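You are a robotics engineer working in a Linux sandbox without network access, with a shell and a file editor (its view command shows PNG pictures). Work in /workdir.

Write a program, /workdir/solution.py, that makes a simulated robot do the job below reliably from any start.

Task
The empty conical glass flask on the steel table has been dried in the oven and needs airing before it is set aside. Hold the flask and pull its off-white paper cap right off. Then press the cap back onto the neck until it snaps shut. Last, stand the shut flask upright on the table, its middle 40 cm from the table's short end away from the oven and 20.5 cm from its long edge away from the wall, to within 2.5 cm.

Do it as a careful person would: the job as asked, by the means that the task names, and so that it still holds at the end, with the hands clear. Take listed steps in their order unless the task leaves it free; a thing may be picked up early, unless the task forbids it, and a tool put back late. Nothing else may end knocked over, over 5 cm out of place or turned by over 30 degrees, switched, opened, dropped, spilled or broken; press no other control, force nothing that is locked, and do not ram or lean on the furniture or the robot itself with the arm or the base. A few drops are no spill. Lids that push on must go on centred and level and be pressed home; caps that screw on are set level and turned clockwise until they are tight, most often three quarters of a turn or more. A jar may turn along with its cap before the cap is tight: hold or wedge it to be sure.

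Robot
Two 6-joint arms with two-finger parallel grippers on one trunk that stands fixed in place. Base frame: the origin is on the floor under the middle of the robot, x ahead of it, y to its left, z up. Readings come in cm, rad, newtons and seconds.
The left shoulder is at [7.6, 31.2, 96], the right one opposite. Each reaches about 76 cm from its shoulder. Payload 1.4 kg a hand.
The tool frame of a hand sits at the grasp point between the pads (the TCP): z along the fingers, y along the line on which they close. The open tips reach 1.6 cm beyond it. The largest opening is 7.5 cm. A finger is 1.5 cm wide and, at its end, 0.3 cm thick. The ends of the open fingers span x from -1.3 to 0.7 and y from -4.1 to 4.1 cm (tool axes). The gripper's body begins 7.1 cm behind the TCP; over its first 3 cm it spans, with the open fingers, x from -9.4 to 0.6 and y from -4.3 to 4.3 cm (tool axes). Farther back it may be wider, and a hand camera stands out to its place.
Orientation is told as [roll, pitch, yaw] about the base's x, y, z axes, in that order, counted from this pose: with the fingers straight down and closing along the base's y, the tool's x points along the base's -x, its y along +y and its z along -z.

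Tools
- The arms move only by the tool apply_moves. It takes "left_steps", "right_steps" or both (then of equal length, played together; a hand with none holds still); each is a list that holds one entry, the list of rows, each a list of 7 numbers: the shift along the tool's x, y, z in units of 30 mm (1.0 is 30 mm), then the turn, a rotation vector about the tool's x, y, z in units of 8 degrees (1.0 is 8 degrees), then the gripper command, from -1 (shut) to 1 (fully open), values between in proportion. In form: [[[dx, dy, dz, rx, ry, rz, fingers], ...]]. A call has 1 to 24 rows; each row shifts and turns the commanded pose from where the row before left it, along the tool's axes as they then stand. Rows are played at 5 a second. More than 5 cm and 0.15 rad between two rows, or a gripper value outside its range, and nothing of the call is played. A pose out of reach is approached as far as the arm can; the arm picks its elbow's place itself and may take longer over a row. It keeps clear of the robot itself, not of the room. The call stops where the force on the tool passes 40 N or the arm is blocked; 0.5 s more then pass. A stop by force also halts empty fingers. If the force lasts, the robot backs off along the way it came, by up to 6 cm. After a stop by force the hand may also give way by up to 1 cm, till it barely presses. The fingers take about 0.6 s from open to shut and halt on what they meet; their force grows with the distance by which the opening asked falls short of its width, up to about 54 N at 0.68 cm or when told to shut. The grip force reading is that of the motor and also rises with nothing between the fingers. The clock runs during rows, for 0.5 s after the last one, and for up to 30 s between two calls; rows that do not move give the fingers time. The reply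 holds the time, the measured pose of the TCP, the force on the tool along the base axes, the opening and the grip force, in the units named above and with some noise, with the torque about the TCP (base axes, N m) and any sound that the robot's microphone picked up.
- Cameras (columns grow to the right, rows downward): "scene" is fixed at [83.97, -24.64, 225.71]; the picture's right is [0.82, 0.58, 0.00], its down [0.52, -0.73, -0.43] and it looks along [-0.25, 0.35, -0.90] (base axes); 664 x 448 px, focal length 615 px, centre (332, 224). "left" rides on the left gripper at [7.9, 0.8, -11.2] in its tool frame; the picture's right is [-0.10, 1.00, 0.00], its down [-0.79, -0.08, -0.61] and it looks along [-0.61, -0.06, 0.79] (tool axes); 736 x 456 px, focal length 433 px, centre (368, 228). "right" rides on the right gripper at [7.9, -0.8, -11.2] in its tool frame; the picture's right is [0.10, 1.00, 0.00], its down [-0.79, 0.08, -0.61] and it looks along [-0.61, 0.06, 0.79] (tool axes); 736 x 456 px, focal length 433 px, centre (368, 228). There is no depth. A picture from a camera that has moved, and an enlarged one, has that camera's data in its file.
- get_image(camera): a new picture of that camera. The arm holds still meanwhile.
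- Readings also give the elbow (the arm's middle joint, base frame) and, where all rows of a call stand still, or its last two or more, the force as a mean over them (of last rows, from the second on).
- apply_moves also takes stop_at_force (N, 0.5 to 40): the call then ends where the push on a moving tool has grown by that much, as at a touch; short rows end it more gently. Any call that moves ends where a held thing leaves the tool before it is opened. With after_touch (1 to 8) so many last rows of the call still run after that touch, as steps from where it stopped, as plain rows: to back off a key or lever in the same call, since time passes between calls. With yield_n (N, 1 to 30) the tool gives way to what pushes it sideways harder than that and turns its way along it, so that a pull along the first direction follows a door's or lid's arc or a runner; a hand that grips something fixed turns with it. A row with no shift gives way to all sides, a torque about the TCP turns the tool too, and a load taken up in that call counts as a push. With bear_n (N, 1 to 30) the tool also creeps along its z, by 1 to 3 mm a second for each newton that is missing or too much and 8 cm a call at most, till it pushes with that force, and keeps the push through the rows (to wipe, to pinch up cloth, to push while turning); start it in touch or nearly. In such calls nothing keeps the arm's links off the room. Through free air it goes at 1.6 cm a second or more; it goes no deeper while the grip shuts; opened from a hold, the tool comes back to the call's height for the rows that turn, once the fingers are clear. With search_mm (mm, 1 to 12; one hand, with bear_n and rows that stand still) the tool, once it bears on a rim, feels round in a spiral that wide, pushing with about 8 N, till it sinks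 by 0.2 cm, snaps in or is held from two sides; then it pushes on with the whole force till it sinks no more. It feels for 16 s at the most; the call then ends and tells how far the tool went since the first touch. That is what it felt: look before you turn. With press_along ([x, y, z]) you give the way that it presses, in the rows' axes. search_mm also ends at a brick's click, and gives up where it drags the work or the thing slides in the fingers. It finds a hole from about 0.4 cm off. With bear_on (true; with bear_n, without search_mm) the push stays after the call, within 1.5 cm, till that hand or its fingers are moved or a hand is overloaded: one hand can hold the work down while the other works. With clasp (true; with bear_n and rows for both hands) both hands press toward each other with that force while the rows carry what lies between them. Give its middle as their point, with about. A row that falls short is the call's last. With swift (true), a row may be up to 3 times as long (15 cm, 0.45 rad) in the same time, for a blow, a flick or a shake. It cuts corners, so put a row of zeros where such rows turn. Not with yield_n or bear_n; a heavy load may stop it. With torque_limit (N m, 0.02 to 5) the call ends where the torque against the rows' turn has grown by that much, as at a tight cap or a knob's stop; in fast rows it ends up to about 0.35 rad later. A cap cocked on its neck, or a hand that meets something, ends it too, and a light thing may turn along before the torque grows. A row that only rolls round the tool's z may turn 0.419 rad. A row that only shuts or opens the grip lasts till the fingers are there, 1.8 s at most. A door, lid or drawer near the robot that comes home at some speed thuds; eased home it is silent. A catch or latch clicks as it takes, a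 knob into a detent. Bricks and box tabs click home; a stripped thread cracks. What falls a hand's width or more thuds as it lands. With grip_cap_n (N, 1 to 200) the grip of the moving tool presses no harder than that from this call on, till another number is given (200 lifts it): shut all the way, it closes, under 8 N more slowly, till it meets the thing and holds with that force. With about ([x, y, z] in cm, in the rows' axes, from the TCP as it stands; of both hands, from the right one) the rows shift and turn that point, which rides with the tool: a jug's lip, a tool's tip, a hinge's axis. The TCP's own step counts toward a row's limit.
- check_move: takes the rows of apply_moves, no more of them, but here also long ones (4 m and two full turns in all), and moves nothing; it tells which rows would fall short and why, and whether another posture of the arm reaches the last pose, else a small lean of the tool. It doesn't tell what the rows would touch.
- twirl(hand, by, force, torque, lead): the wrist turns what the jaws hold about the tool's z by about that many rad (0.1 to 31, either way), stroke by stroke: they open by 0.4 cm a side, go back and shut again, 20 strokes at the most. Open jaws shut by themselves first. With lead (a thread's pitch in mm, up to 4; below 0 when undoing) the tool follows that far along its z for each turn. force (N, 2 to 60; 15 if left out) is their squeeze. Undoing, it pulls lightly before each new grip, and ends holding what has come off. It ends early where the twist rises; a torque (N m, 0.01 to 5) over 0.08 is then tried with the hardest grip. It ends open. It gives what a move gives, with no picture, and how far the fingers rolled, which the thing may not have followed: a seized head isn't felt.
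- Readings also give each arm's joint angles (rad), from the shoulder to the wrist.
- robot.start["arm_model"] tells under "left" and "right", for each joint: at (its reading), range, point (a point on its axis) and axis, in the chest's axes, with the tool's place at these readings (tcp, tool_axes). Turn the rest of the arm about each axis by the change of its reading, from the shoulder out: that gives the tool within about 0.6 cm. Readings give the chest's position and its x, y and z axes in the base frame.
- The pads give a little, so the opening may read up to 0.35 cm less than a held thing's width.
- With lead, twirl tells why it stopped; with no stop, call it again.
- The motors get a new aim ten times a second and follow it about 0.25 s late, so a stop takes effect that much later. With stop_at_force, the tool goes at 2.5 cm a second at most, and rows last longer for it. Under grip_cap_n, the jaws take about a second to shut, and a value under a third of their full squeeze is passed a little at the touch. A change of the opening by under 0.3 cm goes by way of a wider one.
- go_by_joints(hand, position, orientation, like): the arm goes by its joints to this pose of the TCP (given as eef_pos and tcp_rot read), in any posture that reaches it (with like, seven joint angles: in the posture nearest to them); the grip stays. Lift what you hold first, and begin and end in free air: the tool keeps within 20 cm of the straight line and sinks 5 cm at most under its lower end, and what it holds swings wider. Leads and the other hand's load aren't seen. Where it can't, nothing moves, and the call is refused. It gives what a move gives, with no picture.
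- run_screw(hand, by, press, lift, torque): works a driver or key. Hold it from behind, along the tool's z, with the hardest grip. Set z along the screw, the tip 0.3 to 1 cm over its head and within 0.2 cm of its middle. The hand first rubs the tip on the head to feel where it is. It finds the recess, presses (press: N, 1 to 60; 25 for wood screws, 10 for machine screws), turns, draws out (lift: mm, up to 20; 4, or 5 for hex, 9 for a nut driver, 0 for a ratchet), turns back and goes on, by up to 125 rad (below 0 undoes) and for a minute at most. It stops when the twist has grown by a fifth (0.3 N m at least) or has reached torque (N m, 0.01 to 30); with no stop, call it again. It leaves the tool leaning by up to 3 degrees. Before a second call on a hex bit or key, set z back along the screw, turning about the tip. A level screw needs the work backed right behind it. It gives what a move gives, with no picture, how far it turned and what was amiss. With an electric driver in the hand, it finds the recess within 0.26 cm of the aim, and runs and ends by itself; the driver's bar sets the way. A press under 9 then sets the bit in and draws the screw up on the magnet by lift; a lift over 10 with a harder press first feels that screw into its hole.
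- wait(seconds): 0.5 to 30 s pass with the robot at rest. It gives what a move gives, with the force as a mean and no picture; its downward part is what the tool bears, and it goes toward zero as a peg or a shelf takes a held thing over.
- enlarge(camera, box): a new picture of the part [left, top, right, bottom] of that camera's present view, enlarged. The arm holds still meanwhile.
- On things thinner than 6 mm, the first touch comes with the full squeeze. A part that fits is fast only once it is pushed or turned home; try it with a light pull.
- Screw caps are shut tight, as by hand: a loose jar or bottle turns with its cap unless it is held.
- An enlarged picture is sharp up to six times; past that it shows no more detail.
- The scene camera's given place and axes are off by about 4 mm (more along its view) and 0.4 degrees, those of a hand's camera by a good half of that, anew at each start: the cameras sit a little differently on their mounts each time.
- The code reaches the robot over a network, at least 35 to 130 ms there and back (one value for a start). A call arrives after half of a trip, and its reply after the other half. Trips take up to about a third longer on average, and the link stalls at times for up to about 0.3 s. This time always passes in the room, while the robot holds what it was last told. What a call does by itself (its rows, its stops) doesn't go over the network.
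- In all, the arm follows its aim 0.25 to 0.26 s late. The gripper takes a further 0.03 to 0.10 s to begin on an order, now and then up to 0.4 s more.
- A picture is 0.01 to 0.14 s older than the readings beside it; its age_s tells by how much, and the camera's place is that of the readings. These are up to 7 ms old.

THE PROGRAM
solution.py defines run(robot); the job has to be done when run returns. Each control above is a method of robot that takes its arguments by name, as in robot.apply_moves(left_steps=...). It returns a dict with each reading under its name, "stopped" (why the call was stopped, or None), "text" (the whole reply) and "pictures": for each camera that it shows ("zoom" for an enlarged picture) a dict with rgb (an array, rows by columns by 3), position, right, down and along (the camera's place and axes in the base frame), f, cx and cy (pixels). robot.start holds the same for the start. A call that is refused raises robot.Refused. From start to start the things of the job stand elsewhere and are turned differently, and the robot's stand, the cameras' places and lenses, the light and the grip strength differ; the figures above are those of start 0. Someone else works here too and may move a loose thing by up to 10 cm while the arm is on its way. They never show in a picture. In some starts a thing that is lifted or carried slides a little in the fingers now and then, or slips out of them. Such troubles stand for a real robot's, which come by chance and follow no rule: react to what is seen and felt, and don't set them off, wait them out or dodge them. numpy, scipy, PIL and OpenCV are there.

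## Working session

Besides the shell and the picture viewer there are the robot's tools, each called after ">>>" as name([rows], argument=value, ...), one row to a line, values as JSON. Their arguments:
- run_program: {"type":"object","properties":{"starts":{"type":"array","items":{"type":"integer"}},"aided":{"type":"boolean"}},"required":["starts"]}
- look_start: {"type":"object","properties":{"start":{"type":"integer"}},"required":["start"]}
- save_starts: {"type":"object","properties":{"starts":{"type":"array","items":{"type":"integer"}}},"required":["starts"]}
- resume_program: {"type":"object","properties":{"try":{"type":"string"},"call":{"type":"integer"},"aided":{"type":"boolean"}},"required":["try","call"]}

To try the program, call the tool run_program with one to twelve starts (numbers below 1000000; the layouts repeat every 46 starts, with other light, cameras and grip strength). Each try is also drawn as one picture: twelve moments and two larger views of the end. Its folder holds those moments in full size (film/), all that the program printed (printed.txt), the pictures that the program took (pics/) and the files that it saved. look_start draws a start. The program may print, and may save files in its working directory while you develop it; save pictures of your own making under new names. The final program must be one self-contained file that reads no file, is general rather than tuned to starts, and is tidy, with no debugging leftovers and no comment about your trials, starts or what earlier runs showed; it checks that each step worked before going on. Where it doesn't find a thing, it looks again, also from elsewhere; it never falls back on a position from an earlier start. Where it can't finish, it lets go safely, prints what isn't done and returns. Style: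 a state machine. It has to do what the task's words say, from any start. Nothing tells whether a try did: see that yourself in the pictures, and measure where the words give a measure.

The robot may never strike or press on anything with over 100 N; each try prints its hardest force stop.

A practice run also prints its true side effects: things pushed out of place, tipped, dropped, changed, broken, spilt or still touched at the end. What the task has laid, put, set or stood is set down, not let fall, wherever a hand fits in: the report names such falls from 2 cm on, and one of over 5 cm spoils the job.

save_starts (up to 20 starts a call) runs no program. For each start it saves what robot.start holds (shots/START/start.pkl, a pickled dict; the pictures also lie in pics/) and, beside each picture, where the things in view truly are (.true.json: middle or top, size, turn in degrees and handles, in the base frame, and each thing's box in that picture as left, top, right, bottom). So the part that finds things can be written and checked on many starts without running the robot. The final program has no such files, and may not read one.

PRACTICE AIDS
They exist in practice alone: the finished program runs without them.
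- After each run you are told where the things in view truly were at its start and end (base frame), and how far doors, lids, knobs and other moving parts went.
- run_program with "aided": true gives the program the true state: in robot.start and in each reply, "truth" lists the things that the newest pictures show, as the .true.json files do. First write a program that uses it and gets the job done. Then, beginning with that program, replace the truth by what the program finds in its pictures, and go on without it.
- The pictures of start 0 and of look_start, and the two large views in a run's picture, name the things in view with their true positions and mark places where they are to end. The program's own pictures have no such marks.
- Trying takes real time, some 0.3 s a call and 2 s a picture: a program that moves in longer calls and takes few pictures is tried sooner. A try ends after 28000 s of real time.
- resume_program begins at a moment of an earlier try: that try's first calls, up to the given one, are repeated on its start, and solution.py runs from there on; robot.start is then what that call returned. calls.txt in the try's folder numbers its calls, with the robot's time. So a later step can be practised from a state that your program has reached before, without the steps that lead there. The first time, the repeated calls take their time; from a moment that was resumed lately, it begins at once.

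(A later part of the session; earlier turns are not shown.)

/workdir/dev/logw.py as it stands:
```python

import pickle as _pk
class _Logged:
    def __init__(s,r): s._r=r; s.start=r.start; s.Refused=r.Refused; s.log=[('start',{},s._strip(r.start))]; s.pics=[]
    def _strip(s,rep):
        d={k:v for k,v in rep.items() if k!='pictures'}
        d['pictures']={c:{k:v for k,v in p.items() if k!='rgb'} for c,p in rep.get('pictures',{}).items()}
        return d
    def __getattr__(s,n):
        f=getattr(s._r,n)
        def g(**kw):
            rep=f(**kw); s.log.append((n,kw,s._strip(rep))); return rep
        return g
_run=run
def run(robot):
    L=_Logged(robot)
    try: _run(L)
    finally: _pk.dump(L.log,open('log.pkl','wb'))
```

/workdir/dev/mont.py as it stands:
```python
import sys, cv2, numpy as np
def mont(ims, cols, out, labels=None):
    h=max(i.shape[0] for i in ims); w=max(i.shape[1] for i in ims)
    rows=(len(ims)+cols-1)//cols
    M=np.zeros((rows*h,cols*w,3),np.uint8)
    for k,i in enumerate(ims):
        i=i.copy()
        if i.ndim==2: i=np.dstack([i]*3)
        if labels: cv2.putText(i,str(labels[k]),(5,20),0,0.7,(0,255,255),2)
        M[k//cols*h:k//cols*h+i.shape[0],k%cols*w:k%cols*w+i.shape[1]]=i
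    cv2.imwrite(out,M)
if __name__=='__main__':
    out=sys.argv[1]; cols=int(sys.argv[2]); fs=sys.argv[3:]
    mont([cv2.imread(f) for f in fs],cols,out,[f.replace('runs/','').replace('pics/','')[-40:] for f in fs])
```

View /workdir/dev/m1.png

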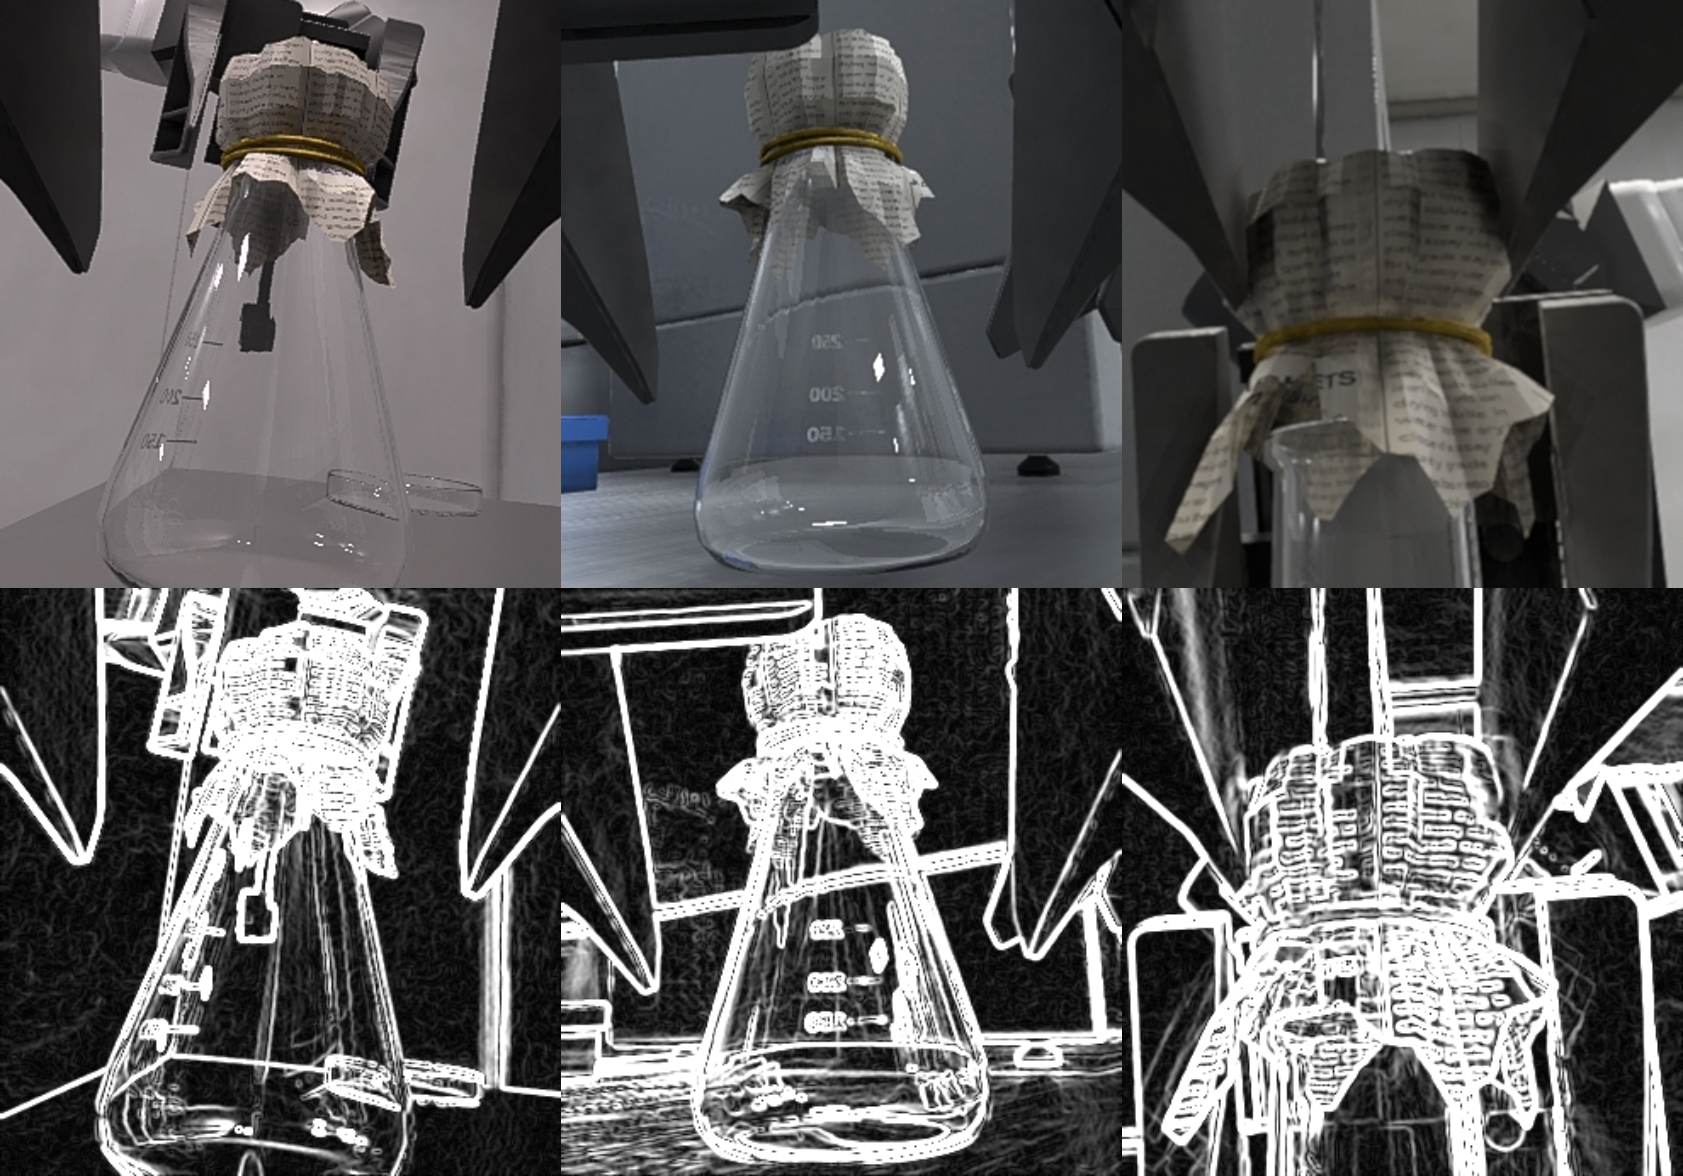

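```bash
cd /workdir; cat > dev/p1_core.py <<'E'
"""Air the conical flask: pull its cap off, snap it back on and stand the flask at its place.

Lengths are in cm and angles in rad, in the base frame unless a name says otherwise.
"""
import cv2
import numpy as np
from scipy import ndimage, optimize
from scipy.spatial.transform import Rotation

SIDES = ("left", "right")
UP = np.array([0.0, 0.0, 1.0])
FINGERS_DOWN = np.diag([-1.0, 1.0, -1.0])


# ---------------------------------------------------------------- geometry

def unit(v):
    v = np.asarray(v, float)
    return v / np.maximum(np.linalg.norm(v, axis=-1, keepdims=True), 1e-12)


def norm(v):
    return float(np.linalg.norm(v))


def turn(vector):
    return cv2.Rodrigues(np.array(vector, float))[0]


def rotvec(matrix):
    return Rotation.from_matrix(matrix).as_rotvec()


def swing(a, b):
    """The least rotation vector that takes direction a to direction b."""
    cross = np.cross(a, b)
    return unit(cross) * np.arctan2(norm(cross), a @ b)


def level(heading):
    return np.array([np.cos(heading), np.sin(heading), 0.0])


def tool_axes(heading, dip):
    """A tool that points along a heading, dips below level and closes its fingers level."""
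    z = level(heading) * np.cos(dip) - UP * np.sin(dip)
    y = level(heading + np.pi / 2)
    return np.column_stack([np.cross(y, z), y, z])


def between(a, b, share):
    """The pose part of the way from pose a to pose b."""
    return a[0] + (b[0] - a[0]) * share, turn(rotvec(b[1] @ a[1].T) * share) @ a[1]


# ---------------------------------------------------------------- arms

class Arm:
    """Kinematics of one arm, its commanded pose, and the lead that its joints' friction needs."""

    JOINTS = [0, 1, 3, 4, 5, 6]
    STIFFNESS = np.array([80.0, 80.0, 80.0, 10.0, 10.0, 10.0])  # N m per rad
    DRAG = np.array([0.003, 0.014, 0.014, 0.010, 0.007, 0.005])  # rad of lead that move a joint

    def __init__(self, start, side):
        model = start["arm_model"][side]
        origin, chest = np.array(start["chest position"]), np.array(start["chest axes"])
        self.side = side
        self.zero = np.array(model["at"])[self.JOINTS]
        self.low, self.high = np.array(model["range"])[self.JOINTS].T
        self.points = np.array(model["point"])[self.JOINTS] @ chest + origin
        self.axes = unit(np.array(model["axis"])[self.JOINTS] @ chest)
        self.tcp = np.array(model["tcp"]) @ chest + origin
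        self.tool = Rotation.from_matrix((np.array(model["tool_axes"]) @ chest).T).as_matrix()
        self.lead_up, self.lead_down = self.DRAG.copy(), -self.DRAG
        self.driven = np.zeros(6)
        self.fingers = 1.0
        self.read(start)
        self.command = self.target = self.pose

    def read(self, reply):
        rot = Rotation.from_euler("xyz", reply[self.side + "_tcp_rot"]).as_matrix() @ FINGERS_DOWN
        self.pose = (np.array(reply[self.side + "_eef_pos"], float), rot)
        self.q = self.solve(self.pose, np.array(reply[self.side + "_joint angles"])[self.JOINTS])[0]
        self.opening = reply[self.side + "_opening"]
        self.force = np.array(reply[self.side + "_force"], float)

    def forward(self, q):
        """The tool's pose, the Jacobian and the joints' places."""
        rot, shift = np.eye(3), np.zeros(3)
        places, axes = np.empty((6, 3)), np.empty((6, 3))
        for j, (point, axis, angle) in enumerate(zip(self.points, self.axes, q - self.zero)):
            places[j], axes[j] = rot @ point + shift, rot @ axis
            step = turn(axis * angle)
            shift, rot = shift + rot @ (point - step @ point), rot @ step
        tcp = rot @ self.tcp + shift
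        return (tcp, rot @ self.tool), np.vstack([np.cross(axes, tcp - places).T, axes.T]), places

    def solve(self, pose, q):
        """Joint angles near q for a pose, and by how much they miss it."""
        for _ in range(40):
            (tcp, rot), jacobian, _ = self.forward(q)
            error = np.r_[pose[0] - tcp, 20 * rotvec(pose[1] @ rot.T)]
            if error @ error < 1e-5:
                break
            jacobian[3:] *= 20
            damping = (0.05 + 0.02 * error @ error) * np.eye(6)
            q = np.clip(q + np.linalg.solve(jacobian.T @ jacobian + damping, jacobian.T @ error), self.low, self.high)
        return q, norm(error)

    def rows(self, path, push=None):
        """Rows that lead the joints through the poses of a path; push (N, one for each pose) adds a force."""
        rows, q = [], self.q
        mark, self.driven = q.copy(), np.zeros(6)
        for k, pose in enumerate(path):
            q = self.solve(pose, q)[0]
            moving = np.abs(q - mark) > 0.1 * self.DRAG
            self.driven[moving] = np.sign(q - mark)[moving]
            mark[moving] = q[moving]
            lead = (self.lead_up + self.lead_down + self.driven * (self.lead_up - self.lead_down)) / 2
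            if push is not None:
                lead = lead + self.forward(q)[1][:3].T @ push[k] / 100 / self.STIFFNESS
            goal = self.forward(np.clip(q + lead, self.low + 0.01, self.high - 0.01))[0]
            shift = self.command[1].T @ (goal[0] - self.command[0])
            spin = rotvec(self.command[1].T @ goal[1])
            share = 1 / max(1.0, norm(shift) / 4.8, norm(spin) / 0.145)
            self.command = between(self.command, goal, share)
            rows.append([*(shift * share / 3).tolist(), *(np.degrees(spin * share) / 8).tolist(), self.fingers])
        self.target = path[-1]
        return rows

    def learn_lead(self):
        """After a move through free air: note by how much the command had to lead each joint."""
        lead = np.clip(self.solve(self.command, self.q)[0] - self.q, -3 * self.DRAG, 3 * self.DRAG)
        self.lead_up = np.where(self.driven > 0, lead, np.maximum(self.lead_up, lead))
        self.lead_down = np.where(self.driven < 0, lead, np.minimum(self.lead_down, lead))

E
cat > dev/e4.py <<'E'
np.set_printoptions(precision=2,suppress=True,linewidth=200)
class B:
    def __init__(s,robot):
        s.r=robot; s.last=robot.start; s.a={h:Arm(robot.start,h) for h in SIDES}
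    def play(s,rows,**kw):
        n=len(next(iter(rows.values())))
        for i in range(0,n,24):
            s.last=s.r.apply_moves(**{h+'_steps':[v[i:i+24]] for h,v in rows.items()},**kw)
            for k in s.last:
                if 'reach' in k or k=='heard': print('   ',k,s.last[k])
            if s.last['stopped']: print('STOP',s.last['stopped'])
        for a in s.a.values(): a.read(s.last)
    def go(s,T,step=3,it=1,learn=True,push=None,tag='',tol=0.06):
        for k in range(it):
            n=max(max(int(np.ceil(norm(p-s.a[h].pose[0])/step)),int(np.ceil(norm(rotvec(R@s.a[h].pose[1].T))/0.11)),1) for h,(p,R) in T.items())
            s.play({h:s.a[h].rows([between(s.a[h].pose,T[h],(i+1)/n) for i in range(n)],None if push is None else [np.array(push)]*n) for h in T})
            es=[]
            for h in T:
                a=s.a[h]
                if learn: a.learn_lead()
                e=a.pose[0]-T[h][0]; es.append(norm(e*[1,1,.3]))
                if tag: print(tag,k,h[0],'e',e,'r',np.degrees(rotvec(a.pose[1]@T[h][1].T)).round(1),'Fz',a.force[2])
            if max(es)<tol: break
    def grip(s,h,g,**kw):
        s.a[h].fingers=g; s.play({h:[[0,0,0,0,0,0,g]]},**kw); print('grip',h,s.a[h].opening)
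    def tr(s,cam='left'):
        r=s.r.get_image(camera=cam); T={t['name']:t for t in r['truth']}
        return T['conical flask'],T.get('paper cover')
def run(robot):
    b=B(robot); L,Rr=b.a['left'],b.a['right']
    f=np.array([t for t in robot.start['truth'] if t['name']=='conical flask'][0]['centre'])
    b.go({h:(np.array([*a.pose[0][:2],max(99,a.pose[0][2]-1)]),a.pose[1]) for h,a in b.a.items()})
    T={};G={};V={}
    for h,sg,z,pit in(('left',1,104.2,15),('right',-1,98,20)):
        R=tool_axes(-sg*np.radians(86),np.radians(pit)); d=unit(R[:,2]*[1,1,0])
        G[h]=(np.array([f[0],f[1],z])-d*0.5,R); T[h]=(G[h][0]-d*8+[0,0,1],R)
        V[h]=(np.array([f[0],f[1],100])-level(-sg*1.0)*13,tool_axes(-sg*1.0,np.radians(35)))
    b.go(V); b.tr('left'); b.tr('right')
    b.go({h:(np.array([f[0],f[1],98.5])-level(-sg*1.5)*8,tool_axes(-sg*1.5,np.radians(28))) for h,sg in(('left',1),('right',-1))},it=2); b.tr('left'); F,_=b.tr('right')
    if norm(np.array(F['centre'])-f)>.5: print('moved',F); return
    b.go(T,it=4,tag='pre'); b.tr('left'); b.tr('right')
    b.go({'right':G['right']},it=3,step=1.5); b.tr('right'); b.grip('right',-1,grip_cap_n=25); F,_=b.tr('right')
    b.go({'left':(G['left'][0]+np.array(F['centre'])-f,G['left'][1])},it=4,step=1.5,tag='in'); b.tr('left'); b.grip('left',-1,grip_cap_n=30)
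    b.go({'left':L.pose},learn=False)
    def rel(tag):
        F,C=b.tr('left'); d=np.array(C['centre'])-F['centre']-[0,0,5.6]; print(tag,'true',d,C['tilt'],F['tilt'],'read',L.pose[0]-p0[0],'fl',F['centre']); return d
    p0=L.pose; rel('seat')
    for i in range(1,12):
        b.go({'left':(p0[0]+[0,0,.4],p0[1])},push=[0,0,i*1.],learn=False); print('pull',i,L.pose[0]-p0[0],L.force)
        if 'heard' in b.last: break
    b.go({'left':(p0[0]+[0,0,3],p0[1])},step=.5,learn=False); rel('half')
    b.go({'left':(p0[0]+[0,0,7.5],p0[1])},step=.7); rel('top')
    off=np.zeros(3)
    for o in ([0,0],[.12,0],[-.12,0],[0,.12],[0,-.12],[.22,0],[-.22,0],[0,.22],[0,-.22],[0,0]):
        for k in range(3):
            b.go({'left':(p0[0]+off+[*o,4.8],p0[1])},step=.7,it=3,tag='hov' if o==[.12,0] else ''); d=rel('  hover')
            if norm(d[:2]-o)<.09: break
            off[:2]-=d[:2]-o
        b.go({'left':(p0[0]+off+[*o,2.5],p0[1])},step=.3,learn=False); d=rel('down %s'%o)
    b.go({'left':p0},step=.3,learn=False); rel('home')
    for i in range(1,12):
        b.go({'left':(p0[0]-[0,0,.3],p0[1])},push=[0,0,-i*1.],learn=False); print('push',i,L.pose[0]-p0[0],L.force)
        if 'heard' in b.last: break
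    rel('end'); b.go({'left':L.pose},learn=False); b.grip('left',1); b.go({'left':T['left']})
    print('\n'*3000)
E
cat dev/p1_core.py dev/e4.py dev/logw.py > solution.py
```

```text
(no output)
```

>>> run_program(starts=[40], aided=true)

```text
start 40: the program ran to its end; ended at 147 s after 171 calls; force stops 0; side effects: clean flask is still touched; picture: runs/008_start40/film.png
truly, at the start (base frame, cm): conical flask middle [56.4, -0.1, 97.1], turned 94.0 degrees; prep table top top [77.4, -25.0, 90.0], turned -90.0 degrees; petri dish middle [65.0, 25.0, 90.7], turned 90.0 degrees; paper cover middle [56.4, -0.1, 102.7], turned 94.0 degrees; lab oven heat dial middle [57.4, -68.0, 97.2], turned to -0.0 degrees (shut 0.0, open 270.0)
truly, at the end (base frame, cm): conical flask middle [56.6, -0.1, 97.1], turned 95.0 degrees; prep table top top [77.4, -25.0, 90.0], turned -90.0 degrees; paper cover middle [56.7, -0.4, 105.8], turned 91.0 degrees; petri dish middle [65.0, 25.0, 90.7], turned 90.0 degrees; sample box lid middle [86.5, 0.0, 94.1], turned 90.0 degrees; sample box middle [86.5, 0.0, 92.3], turned 90.0 degrees
truly, parts that move: lab oven heat dial turns from 0 (shut) to 270 (open) degrees: -0 at the start, -0 to -0 on the way, -0 at the end; lab oven door turns from 0 (shut) to 110 (open) degrees: 0 at the start, 0 to 0 on the way, 0 at the end
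```

```bash
cd /workdir; cat > dev/pr.sh <<'E'
d=$(ls -d runs/$1* | tail -1); grep -v '^$' $d/printed.txt | sed "s/[][(),']//g; s/  */ /g" | cut -c1-${2:-200}
E
bash dev/pr.sh
```

```text
pre 0 l e 0.1 -0.01 -0.43 r 0.1 0.5 0.1 Fz 1.9
pre 0 r e 0.16 0.07 0.05 r 0.3 -0.8 0.1 Fz 1.8
pre 1 l e -0.05 -0.04 -0.08 r -0. 0.2 0.1 Fz -1.2
pre 1 r e -0.09 -0.06 -0.37 r -0.2 0.4 -0.2 Fz -2.3
pre 2 l e -0.07 0. 0.34 r -0.2 -0.4 -0.3 Fz -2.3
pre 2 r e 0.05 0.04 -0.12 r 0.1 -0.1 -0. Fz -2.0
pre 3 l e -0.03 -0.09 -0.16 r 0.1 0.1 0. Fz 0.9
pre 3 r e 0.03 -0. 0.39 r -0. -0.3 0.1 Fz -1.4
grip right 6.01
in 0 l e -0.31 0.13 0.13 r 0.3 0.3 -0.1 Fz -2.4
in 1 l e 0. 0.02 0.23 r -0.1 -0.3 -0.1 Fz -1.8
in 2 l e 0.24 -0.05 0.28 r -0.2 -0.6 0.3 Fz 1.3
in 3 l e -0.06 0.12 -0.35 r 0.1 0.5 0.2 Fz -0.3
grip left 4.73
seat true 0. 0. 0. 0 0 read 0. 0. 0. fl 56.7 -0.1 97.1
pull 1 -0.03 0.02 0.01 -8.8 1.3 0.2
 heard pop
pull 2 0.07 0.05 0.81 1. -0.5 -0.9
half true 0. 0. 3. 0 0 read 0.02 0.06 2.95 fl 56.7 -0.1 97.1
top true -1.1 0.3 6.8 0 0 read -1.13 0.3 6.92 fl 56.7 -0.1 97.1
 hover true -0.1 0. 5. 0 0 read -0.01 0.17 4.94 fl 56.7 -0.1 97.1
 hover true 0.1 0. 4.8 0 0 read 0.12 -0.02 4.84 fl 56.7 -0.1 97.1
 hover true -0.1 0. 6. 1 0 read -0.09 0.11 6.03 fl 56.7 -0.1 97.1
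down 0 0 true 0.1 -0.2 4. 2 0 read 0.13 -0.16 3.82 fl 56.7 -0.1 97.1
hov 0 l e 0.03 -0.04 -0.06 r -0.2 -0.3 -0.2 Fz -3.3
 hover true 0.2 -0.1 5. 3 0 read 0.25 -0.04 4.74 fl 56.7 -0.1 97.1
hov 0 l e -0.13 -0.11 -0.31 r 0.3 0.9 0.1 Fz 2.8
hov 1 l e 0.11 0.09 -0.16 r 0.1 0.2 0.3 Fz -2.1
hov 2 l e 0.05 -0.05 -0.03 r 0. -0.1 0. Fz -0.4
 hover true 0.1 0. 4.8 4 0 read 0.19 0.05 4.77 fl 56.7 -0.1 97.1
down 0.12 0 true 0.1 0. 2.8 4 0 read 0.13 0.11 2.75 fl 56.7 -0.1 97.1
 hover true 0. 0. 5. 4 0 read -0.16 0.02 4.93 fl 56.6 0.0 97.1
 hover true 0. 0. 4.4 4 0 read -0.03 0.1 4.29 fl 56.6 0.0 97.1
 hover true -0.2 0. 4.2 4 0 read -0.25 0.1 4.16 fl 56.6 0.0 97.1
down -0.12 0 true -0.2 -0.1 4.1 2 0 read -0.35 0.03 3.98 fl 56.6 0.0 97.1
 hover true -0.1 0. 4.2 5 0 read -0.13 0.18 4.19 fl 56.6 0.0 97.1
 hover true -0.1 0. 5.3 4 0 read -0.1 0.32 5.21 fl 56.6 0.0 97.1
 hover true 0. 0.2 4.8 4 0 read -0.04 0.43 4.73 fl 56.6 0.0 97.1
down 0 0.12 true -0.1 0.2 4.1 2 0 read -0.12 0.45 3.95 fl 56.6 0.0 97.1
 hover true 0.1 0.2 4.5 4 0 read 0.05 0.28 4.45 fl 56.6 0.0 97.1
 hover true 0.2 -0.2 4. 5 0 read 0.12 -0.06 3.93 fl 56.6 0.0 97.1
 hover true -0.3 0. 5.6 4 0 read -0.47 0.12 5.52 fl 56.5 0.0 97.1
down 0 -0.12 true 0.1 -0.3 4. 2 0 read -0.07 -0.25 3.82 fl 56.6 0.0 97.1
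 hover true 0.2 -0.3 5.8 3 0 read 0.28 -0.04 5.74 fl 56.6 0.0 97.1
 hover true 0.2 0. 5.1 4 0 read 0.23 0.29 5.06 fl 56.6 0.0 97.1
down 0.22 0 true 0.3 -0.1 4. 2 0 read 0.31 0.2 3.83 fl 56.6 0.0 97.1
 hover true 0.1 0.1 4.2 5 0 read 0.12 0.37 4.17 fl 56.6 0.0 97.1
 hover true -0.6 0. 5.6 4 0 read -0.67 0.24 5.48 fl 56.6 0.0 97.1
 hover true -0.1 -0.1 4.2 5 0 read -0.19 0.17 4.1 fl 56.5 0.0 97.1
down -0.22 0 true -0.2 -0.2 4.1 3 0 read -0.26 0.16 3.96 fl 56.5 0.0 97.1
 hover true 0. 0.2 4.6 5 0 read -0.13 0.25 4.64 fl 56.5 0.0 97.1
down 0 0.22 true 0. 0.2 4.1 2 0 read 0. 0.38 3.94 fl 56.6 -0.1 97.1
 hover true 0.2 0.1 4.2 5 0 read 0.07 0.09 4.29 fl 56.6 -0.1 97.1
 hover true -0.1 -0.4 4.6 4 0 read -0.15 -0.34 4.54 fl 56.6 -0.1 97.1
 hover true -0.3 -0.3 4.6 5 0 read -0.21 -0.15 4.3 fl 56.6 -0.1 97.1
down 0 -0.22 true 0. -0.4 4.1 2 0 read 0.08 -0.26 3.9 fl 56.6 -0.1 97.1
 hover true 0.1 0.1 4.9 4 0 read 0.19 0.18 4.77 fl 56.6 -0.1 97.1
 hover true 0.1 0.1 4.7 5 0 read 0.04 0.07 4.52 fl 56.6 -0.1 97.1
 hover true 0.3 0.1 4.2 5 0 read 0.14 -0.04 4.17 fl 56.6 -0.2 97.1
down 0 0 true 0.1 0.1 4.1 2 0 read -0.04 -0.01 3.96 fl 56.6 -0.2 97.1
home true 0.1 -0.1 4. 1 0 read -0.05 -0.2 3.61 fl 56.6 -0.2 97.1
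push 1 -0.02 -0.25 3.56 0.4 1.1 8.7
push 2 -0.04 -0.34 3.46 3. 1. 11.1
push 3 -0.08 -0.39 3.41 -2.6 1.2 8.1
push 4 -0.08 -0.41 3.33 -7.2 1.1 7.7
push 5 -0.03 -0.45 3.23 3.9 -1. 13.8
push 6 -0.01 -0.4 3.18 -1.2 -1. 11.2
push 7 -0.07 -0.55 2.85 2.9 -1.6 11.5
push 8 0.02 -0.49 2.37 -2.9 0. 10.8
push 9 -0.02 -0.53 2.24 0.3 -0.3 13.8
push 10 0. -0.52 2.14 2.7 -0.3 13.4
push 11 0.01 -0.5 2.05 1.7 -0.9 14.8
end true 0. -0.6 3. 16 0 read 0.01 -0.5 2.05 fl 56.6 -0.2 97.1
grip left 7.48
```

```bash
cd /workdir; cat > dev/t3.py <<'E'
import pickle,sys,glob; sys.path.insert(0,'dev')
from p1_core import *
from mont import mont
np.set_printoptions(precision=2,suppress=True,linewidth=200)
def data(run,h):
    L=pickle.load(open(glob.glob('runs/%s*/log.pkl'%run)[0],'rb')); st=L[0][2]
    A=Arm(st,h); p,R=A.pose; D=[]
    for n,kw,r in L[1:]:
        if n!='apply_moves' or h+'_steps' not in kw: continue
        for row in kw[h+'_steps'][0]:
            p=p+R@np.array(row[:3])*3; R=R@turn(np.radians(row[3:6])*8)
        q0=A.q.copy(); A.read(r); qc=A.solve((p,R),A.q)[0]
        D.append(np.r_[r['t'],len(kw[h+'_steps'][0]),(qc-q0)*1000,(qc-A.q)*1000,A.q,A.pose[0]])
    return np.array(D)
def scat(x,y,xr,yr,c=None):
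    im=np.full((400,500,3),255,np.uint8)
    for g in range(-100,101,10):
        u=int(250+g/xr*250); v=int(200-g/yr*200); col=(0,0,0) if g==0 else (210,210,210)
        cv2.line(im,(u,0),(u,400),col); cv2.line(im,(0,v),(500,v),col)
    for k,(a,b) in enumerate(zip(x,y)): cv2.circle(im,(int(250+np.clip(a/xr,-.97,.97)*250),int(200-np.clip(b/yr,-.97,.97)*200)),3,(200,0,0) if c is None or not c[k] else (0,0,255),-1)
    return im
if __name__=='__main__':
    D=data(sys.argv[1],sys.argv[2]); ok=eval(sys.argv[3]) if len(sys.argv)>3 else D[:,0]>0
    D=D[ok]
    mont([scat(D[:,2+j],D[:,8+j],[30,80,80,80,40,40][j],[15,40,40,40,20,20][j],D[:,1]>1) for j in range(6)],3,'dev/m1.png',list(range(1,7)))
E
python3 dev/t3.py 008 left "(D[:,22]>108.3)|(D[:,0]<21)"; python3 - <<'E'
import sys; sys.path.insert(0,'/workdir/dev')
from t3 import *
D=data('008','left')
for d in D[8:28]: print(d[0],int(d[1]),d[2:8].round().astype(int),d[8:14].round().astype(int),d[14:20],d[22])
E
```

```text
19.5 6 [ 150   60  -12 -305  108  279] [  2  10  -4 -16   3  10] [ 0.29  0.79  0.9   0.55  0.44 -0.62] 104.33
20.3 1 [  3  19  -8 -36   0  20] [  3  11   1 -19   1  13] [ 0.29  0.8   0.89  0.53  0.44 -0.61] 104.43
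21.1 1 [  3  -2   6 -23   5  16] [ 3 -5  9 -8  0  6] [ 0.29  0.8   0.89  0.51  0.44 -0.6 ] 104.48
22.1 1 [  1 -19  17  15  -7  -8] [  2 -14  -8  11  -5  -3] [ 0.29  0.8   0.92  0.52  0.44 -0.6 ] 103.85
24.1 1 [  2 -14  -8  11  -5  -3] [  1 -11  -1   0  -8   8] [ 0.29  0.79  0.91  0.53  0.44 -0.61] 104.09
24.9 1 [ 0 -1 -7  1 -3  1] [  1  -1 -11   9  -2  -2] [ 0.29  0.79  0.91  0.52  0.44 -0.61] 104.05
25.9 1 [  0   7 -33  17 -11   1] [  1   4 -24   5 -10   7] [ 0.29  0.8   0.91  0.53  0.44 -0.62] 104.06
26.8 1 [  1 -15 -29  -6 -16  11] [  2 -14  -6 -14 -16   1] [ 0.28  0.79  0.88  0.54  0.44 -0.61] 104.86
28.4 5 [   4   47 -163  140    1   -7] [  4   1  14 -13   0   7] [ 0.29  0.84  0.71  0.69  0.44 -0.62] 107.0
30.9 7 [   4  -20 -147  122   -2   19] [  3 -13  -5  -3  -1  -1] [ 0.29  0.83  0.56  0.82  0.44 -0.6 ] 110.97
32.5 4 [  0  63 -18 -32   1 -13] [  1   9  13 -13   0  -5] [ 0.29  0.89  0.53  0.8   0.44 -0.61] 109.32
33.3 1 [  3 -16  34 -23  -2  -8] [  2  -8 -21  12  -2  -8] [ 0.29  0.88  0.59  0.77  0.44 -0.61] 108.22
34.2 1 [  0  14 -55  37   1 -11] [  3  14 -25  10   1  -1] [ 0.28  0.88  0.56  0.79  0.44 -0.62] 108.99
35.2 1 [  5  32 -52  19  -2   6] [  3  25 -45  27  -5  -4] [ 0.29  0.89  0.55  0.79  0.45 -0.61] 108.89
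36.2 1 [  0 -10 -19  33  -7  -7] [ 1 -6  4 -7 -4  3] [ 0.29  0.88  0.53  0.82  0.44 -0.62] 109.44
37.1 1 [  3  27  29 -41   2   9] [  2  23 -24  15   2  -3] [ 0.29  0.89  0.58  0.77  0.44 -0.6 ] 108.05
38.1 2 [ -3  -9 -69  37   3  -9] [  0   7 -28  16   1  -6] [ 0.29  0.87  0.54  0.79  0.44 -0.61] 110.08
41.8 12 [   2  -35  188 -125   -6   -9] [ 2  7  9 18 13 -3] [ 0.29  0.83  0.72  0.65  0.43 -0.61] 107.87
43.0 2 [  -1  106 -245  185   17   -1] [  0  25 -38  26   5  -1] [ 0.29  0.91  0.51  0.81  0.44 -0.61] 108.79
44.0 1 [ -2  -3 -11  28   7   0] [ -3   4 -26  19   2  -6] [ 0.29  0.9   0.52  0.82  0.44 -0.61] 108.54
```

View /workdir/dev/m1.png

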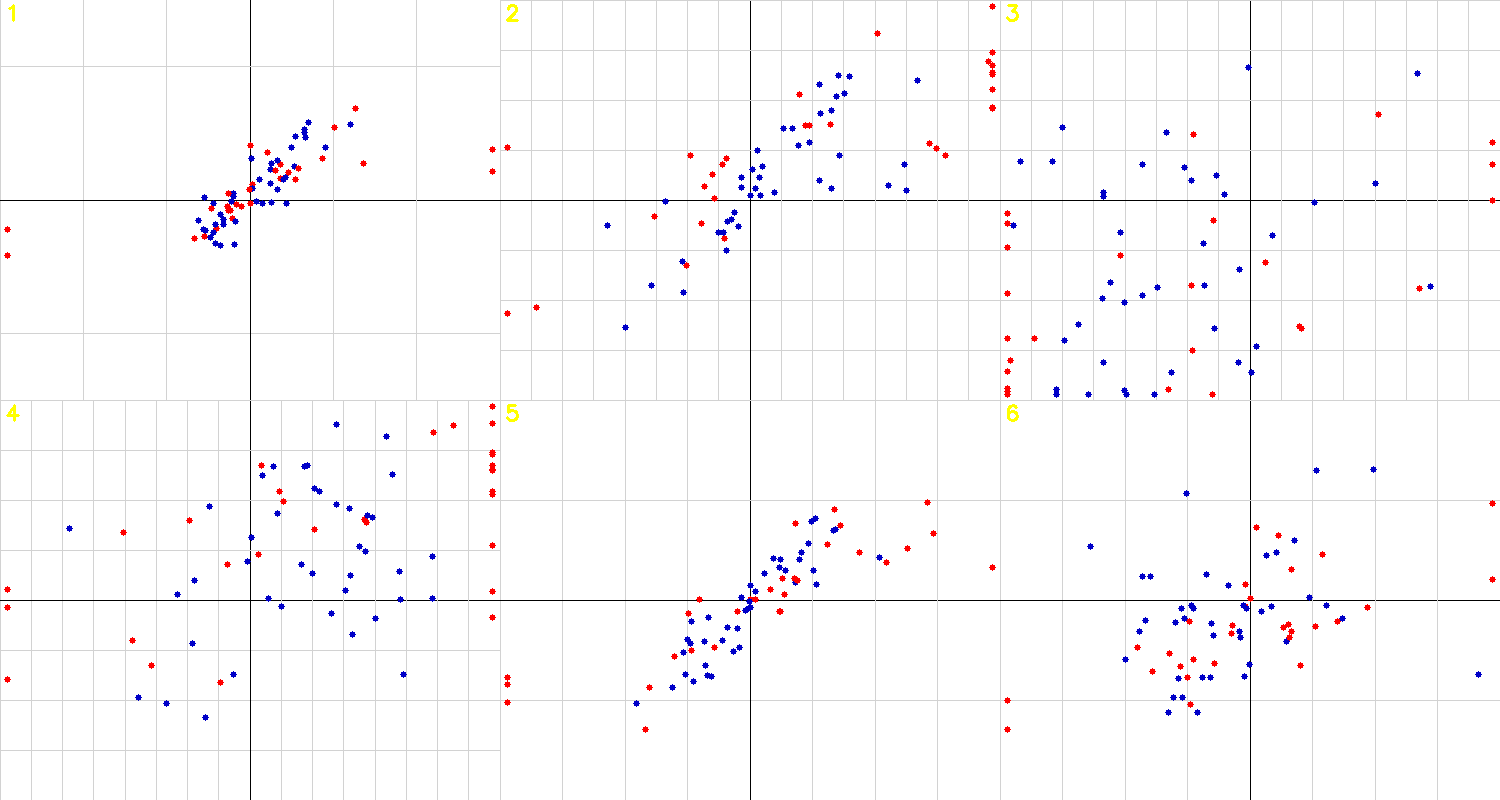

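```bash
cd /workdir; sed -i 's/self.q = self.solve(self.pose, np.array(reply\[self.side + "_joint angles"\])\[self.JOINTS\])\[0\]/self.q = np.array(reply[self.side + "_joint angles"])[self.JOINTS]/' dev/p1_core.py
sed -n '1,/^def run/p' dev/e4.py | head -n -1 > dev/eb.py
cat > dev/e5.py <<'E'
def run(robot):
    b=B(robot)
    b.go({h:(np.array([*a.pose[0][:2],max(99,a.pose[0][2]-1)]),a.pose[1]) for h,a in b.a.items()})
    b.go({h:(np.array([50,sg*12,106.]),tool_axes(-sg*1.3,.15)) for h,sg in(('left',1),('right',-1))})
    q0={h:a.q.copy() for h,a in b.a.items()}; print(q0)
    w=np.r_[np.arange(0,16),np.arange(16,-16,-1),np.arange(-16,16),np.arange(16,-16,-4),np.arange(-16,17,4)]/16
    for k in w:
        rows={}
        for h,a in b.a.items():
            a.lead_up*=0; a.lead_down*=0
            rows[h]=a.rows([a.forward(q0[h]+k*np.array([.012,.04,.04,.04,.025,.025]))[0]])
        b.play(rows)
E
cat dev/p1_core.py dev/eb.py dev/e5.py dev/logw.py > solution.py
```

```text
(no output)
```

>>> run_program(starts=[41,10], aided=true)

```text
start 41: the program ran to its end; ended at 85 s after 99 calls; force stops 0; side effects: none; picture: runs/009_start41/film.png
truly, at the start (base frame, cm): conical flask middle [65.3, 0.1, 97.1], turned 151.0 degrees; prep table top top [82.4, -20.0, 90.0], turned -90.0 degrees; petri dish middle [70.0, 30.0, 90.7], turned 90.0 degrees; paper cover middle [65.3, 0.1, 102.7], turned 151.0 degrees
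truly, at the end (base frame, cm): conical flask middle [65.3, 0.1, 97.1], turned 151.0 degrees; prep table top top [82.4, -20.0, 90.0], turned -90.0 degrees; paper cover middle [65.3, 0.1, 102.7], turned 151.0 degrees; petri dish middle [70.0, 30.0, 90.7], turned 90.0 degrees
truly, parts that move: lab oven door turns from 0 (shut) to 110 (open) degrees: 0 at the start, 0 to 0 on the way, 0 at the end
{'left': array([ 0.07,  0.25,  1.8 , -0.05,  0.37, -0.4 ]), 'right': array([ 0.07,  0.25,  1.8 , -0.04,  0.37, -0.4 ])}

start 10: the program ran to its end; ended at 88 s after 99 calls; force stops 0; side effects: none; picture: runs/009_start10/film.png
truly, at the start (base frame, cm): conical flask middle [70.4, 8.6, 97.1], turned 100.0 degrees; prep table top top [77.4, -25.0, 90.0], turned -90.0 degrees; petri dish middle [65.0, 25.0, 90.7], turned 90.0 degrees; paper cover middle [70.4, 8.6, 102.7], turned 100.0 degrees
truly, at the end (base frame, cm): conical flask middle [70.4, 8.6, 97.1], turned 100.0 degrees; prep table top top [77.4, -25.0, 90.0], turned -90.0 degrees; paper cover middle [70.4, 8.6, 102.7], turned 100.0 degrees; petri dish middle [65.0, 25.0, 90.7], turned 90.0 degrees
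truly, parts that move: lab oven door turns from 0 (shut) to 110 (open) degrees: 0 at the start, 0 to 0 on the way, 0 at the end
{'left': array([ 0.07,  0.25,  1.8 , -0.04,  0.38, -0.41]), 'right': array([ 0.06,  0.26,  1.78, -0.03,  0.37, -0.41])}
```

```bash
cd /workdir; python3 - <<'E'
import sys,os; sys.path.insert(0,'/workdir/dev')
from t3 import *
ims=[np.full((400,500,3),255,np.uint8) for j in range(6)]
cols=[(255,0,0),(0,0,255),(0,150,0),(0,0,0)]
runs=sorted(os.listdir('runs'))[-2:]
for k,(run,h) in enumerate([(r,h) for r in runs for h in SIDES]):
    D=data(run,h)[-97:]
    for j in range(6):
        q=D[:,14+j]*1000; c=q+D[:,8+j]; s=[14,45,45,45,28,28][j]
        P=np.c_[250+(c-c[0])/s*250,200-(q-c[0])/s*200].astype(np.int32)
        cv2.polylines(ims[j],[P],False,cols[k],1,cv2.LINE_AA); cv2.line(ims[j],(0,400),(500,0),(200,200,200))
    up=D[66:80,8:14]; dn=D[34:48,8:14]
    print(run,h,'up',up.mean(0).round(),up.std(0).round(1),'down',dn.mean(0).round(),dn.std(0).round(1))
mont(ims,3,'dev/m1.png',['j1 14','j2 45','j3 45','j4 45','j5 28','j6 28'])
E
```

```text
009_start10 left up [ 2. 11.  4.  1.  2. -0.] [0.8 1.4 2.2 4.6 1.6 3.7] down [ -5. -12.  -7.  -2.  -6.  -0.] [1.5 2.1 2.1 3.9 3.  2.2]
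009_start10 right up [ 3.  9.  5. -4.  5.  2.] [0.9 1.8 2.8 7.9 2.2 3.8] down [ -4. -14.  -1.  -4.  -6.   1.] [1.2 2.5 2.9 6.7 1.9 4.2]
009_start41 left up [ 3.  9.  3.  9.  5. -1.] [0.8 2.4 2.  4.1 2.7 2.5] down [ -2. -11.  -6.  -5.  -3.   0.] [1.2 2.3 3.6 7.9 2.5 4.6]
009_start41 right up [ 3.  9.  3. -4.  6.  4.] [1.1 1.9 2.4 5.5 2.3 4.4] down [ -4. -12.  -7.   2.  -7.  -2.] [0.9 2.3 3.1 6.3 2.1 4.6]
```

View /workdir/dev/m1.png

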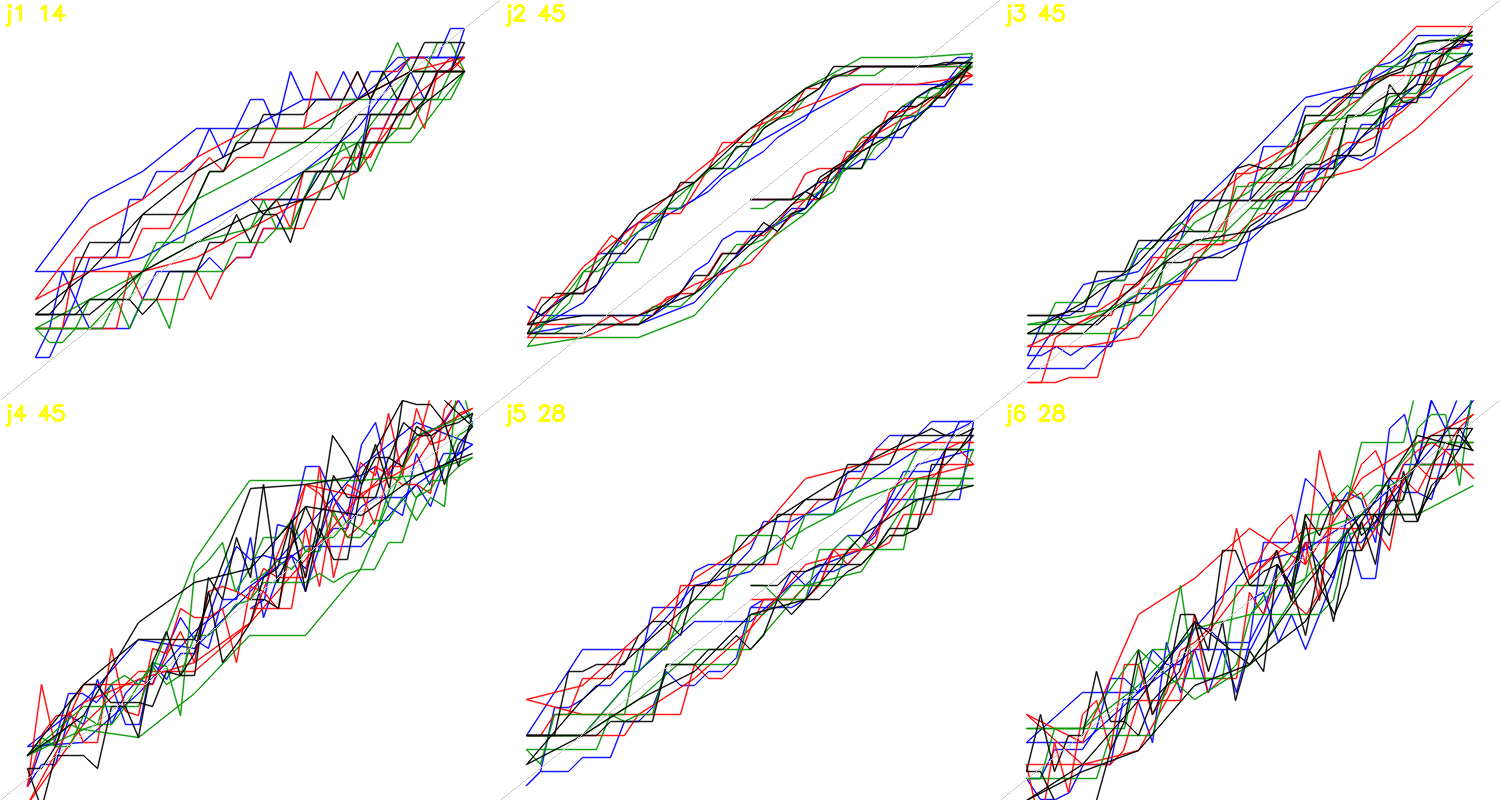

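```bash
cd /workdir; python3 - <<'E'
s=open('dev/p1_core.py').read()
s=s.replace("DRAG = np.array([0.003, 0.014, 0.014, 0.010, 0.007, 0.005])","DRAG = np.array([0.003, 0.011, 0.004, 0.003, 0.005, 0.002])")
s=s.replace("""        self.lead_up, self.lead_down = self.DRAG.copy(), -self.DRAG
        self.driven = np.zeros(6)
""","""        self.sag = np.zeros(6)
""")
s=s.replace("""        self.command = self.target = self.pose
""","""        self.command, self.wanted = self.pose, self.q
""")
s=s.replace("""        mark, self.driven = q.copy(), np.zeros(6)
""","""        mark, driven = q.copy(), np.zeros(6)
""")
s=s.replace("""            moving = np.abs(q - mark) > 0.1 * self.DRAG
            self.driven[moving] = np.sign(q - mark)[moving]
            mark[moving] = q[moving]
            lead = (self.lead_up + self.lead_down + self.driven * (self.lead_up - self.lead_down)) / 2
""","""            driven = np.clip(driven + (q - mark) / 0.002, -1, 1)
            mark = q
            lead = self.sag + driven * self.DRAG
""")
s=s.replace("        self.target = path[-1]\n","        self.wanted = q\n")
s=s[:s.index("    def learn_lead")]+'''    def learn_lead(self):
        """After a move through free air: make up for what the joints stayed short of."""
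        self.sag = np.clip(self.sag + 0.55 * (self.wanted - self.q), -0.05, 0.05)

'''
open('dev/p1_core.py','w').write(s)
E
cat > dev/e6.py <<'E'
def run(robot):
    b=B(robot); L,Rr=b.a['left'],b.a['right']
    f=np.array([t for t in robot.start['truth'] if t['name']=='conical flask'][0]['centre'])
    b.go({h:(np.array([*a.pose[0][:2],max(99,a.pose[0][2]-1)]),a.pose[1]) for h,a in b.a.items()})
    T={};G={};V={}
    for h,sg,z,pit in(('left',1,103.8,10),('right',-1,98,20)):
        R=tool_axes(-sg*np.radians(86),np.radians(pit)); d=unit(R[:,2]*[1,1,0])
        G[h]=(np.array([f[0],f[1],z])-d*(0.5 if h=='right' else 0.),R); T[h]=(G[h][0]-d*8+[0,0,1],R)
        V[h]=(np.array([f[0],f[1],100])-level(-sg*1.0)*13,tool_axes(-sg*1.0,np.radians(35)))
    b.go(V); b.tr('left'); b.tr('right')
    b.go({h:(np.array([f[0],f[1],98.5])-level(-sg*1.5)*8,tool_axes(-sg*1.5,np.radians(28))) for h,sg in(('left',1),('right',-1))},it=2); b.tr('left'); F,_=b.tr('right')
    if norm(np.array(F['centre'])-f)>.5: print('moved',F); return
    b.go(T,it=4,tag='pre'); b.tr('left'); b.tr('right')
    b.go({'right':G['right']},it=3,step=1.5); b.tr('right'); b.grip('right',-1,grip_cap_n=25); F,_=b.tr('right')
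    b.go({'left':(G['left'][0]+np.array(F['centre'])-f,G['left'][1])},it=3,step=1.5); b.tr('left'); b.grip('left',-1,grip_cap_n=40)
    b.go({'left':L.pose},learn=False)
    def rel(tag):
        F,C=b.tr('left'); d=np.array(C['centre'])-F['centre']-[0,0,5.6]; print(tag,'true',d,C['tilt'],F['tilt'],'read',L.pose[0]-p0[0],'fl',F['centre'],L.force[2]); return d
    p0=L.pose; rel('seat'); print(L.q,Rr.q)
    fw=unit(p0[1][:,2]*[1,1,0]); side=np.cross(UP,fw); mouth=p0[0]-[0,0,3.0]
    def at(o,along,lift,tilt):
        S=turn(-side*np.radians(tilt)); return mouth+[*o,lift]+fw*along+S@(p0[0]-mouth),S@p0[1]
    for o in ([0,0],[.3,0],[-.3,0],[0,.3],[0,-.3],[.5,.3],[-.5,-.3]):
        for i in range(1,12):
            b.go({'left':at([0,0],0,.4,0)},push=[0,0,i*1.],learn=False)
            if 'heard' in b.last: break
        b.go({'left':at([0,0],0,6,0)},step=.6)
        b.go({'left':at(o,-.6,5.0,10)},step=.4,it=2); rel('hover %s'%o)
        path=[at(o,-.6,z,10) for z in np.linspace(4.8,3.6,6)]+[at(o,a,3.4-.3*a,10) for a in np.linspace(-.5,.6,8)]
        b.play({'left':L.rows(path,[np.array([0,0,-min(1,max(0,(k-3)/3))]) for k in range(len(path))])}); rel('  slid')
        path=[at(o,.6*(1-s),3.1-s*.6,10*(1-s)) for s in np.linspace(0,1,8)]
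        b.play({'left':L.rows(path,[np.array([0,0,-1.])]*8)}); d=rel('  level')
        if d[2]>3.6: print('FAIL'); continue
        b.go({'left':p0},step=.4,learn=False)
        for i in range(1,12):
            if 'heard' in b.last: break
            b.go({'left':(p0[0]-[0,0,.3],p0[1])},push=[0,0,-i*1.],learn=False)
        b.go({'left':L.pose},learn=False); rel('  end %d'%i); p0=L.pose; mouth=p0[0]-[0,0,3.0]
    b.go({'left':L.pose},learn=False); b.grip('left',1); b.go({'left':T['left']})
    print('\n'*3000)
E
cat dev/p1_core.py dev/eb.py dev/e6.py dev/logw.py > solution.py
```

```text
(no output)
```

>>> run_program(starts=[37], aided=true)

```text
start 37: the program ran to its end; ended at 139 s after 138 calls; force stops 0; side effects: clean flask is still touched; picture: runs/010_start37/film.png
truly, at the start (base frame, cm): conical flask middle [53.7, 1.6, 97.1], turned 107.0 degrees; prep table top top [90.0, 12.4, 90.0], turned 0.0 degrees; sample box lid middle [65.0, 24.1, 94.1], turned -180.0 degrees; sample box middle [65.0, 24.1, 92.3], turned -180.0 degrees; paper cover middle [53.7, 1.6, 102.7], turned 107.0 degrees; petri dish middle [40.0, 0.0, 90.7], turned -180.0 degrees; oven flex middle [88.3, 42.7, 104.2]
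truly, at the end (base frame, cm): conical flask middle [53.9, 1.5, 97.1], turned 105.0 degrees; prep table top top [90.0, 12.4, 90.0], turned 0.0 degrees; paper cover middle [51.9, 2.1, 105.6], turned 93.0 degrees; petri dish middle [40.0, 0.0, 90.7], turned -180.0 degrees; sample box lid middle [65.0, 24.1, 94.1], turned -180.0 degrees; sample box middle [65.0, 24.1, 92.3], turned -180.0 degrees
```

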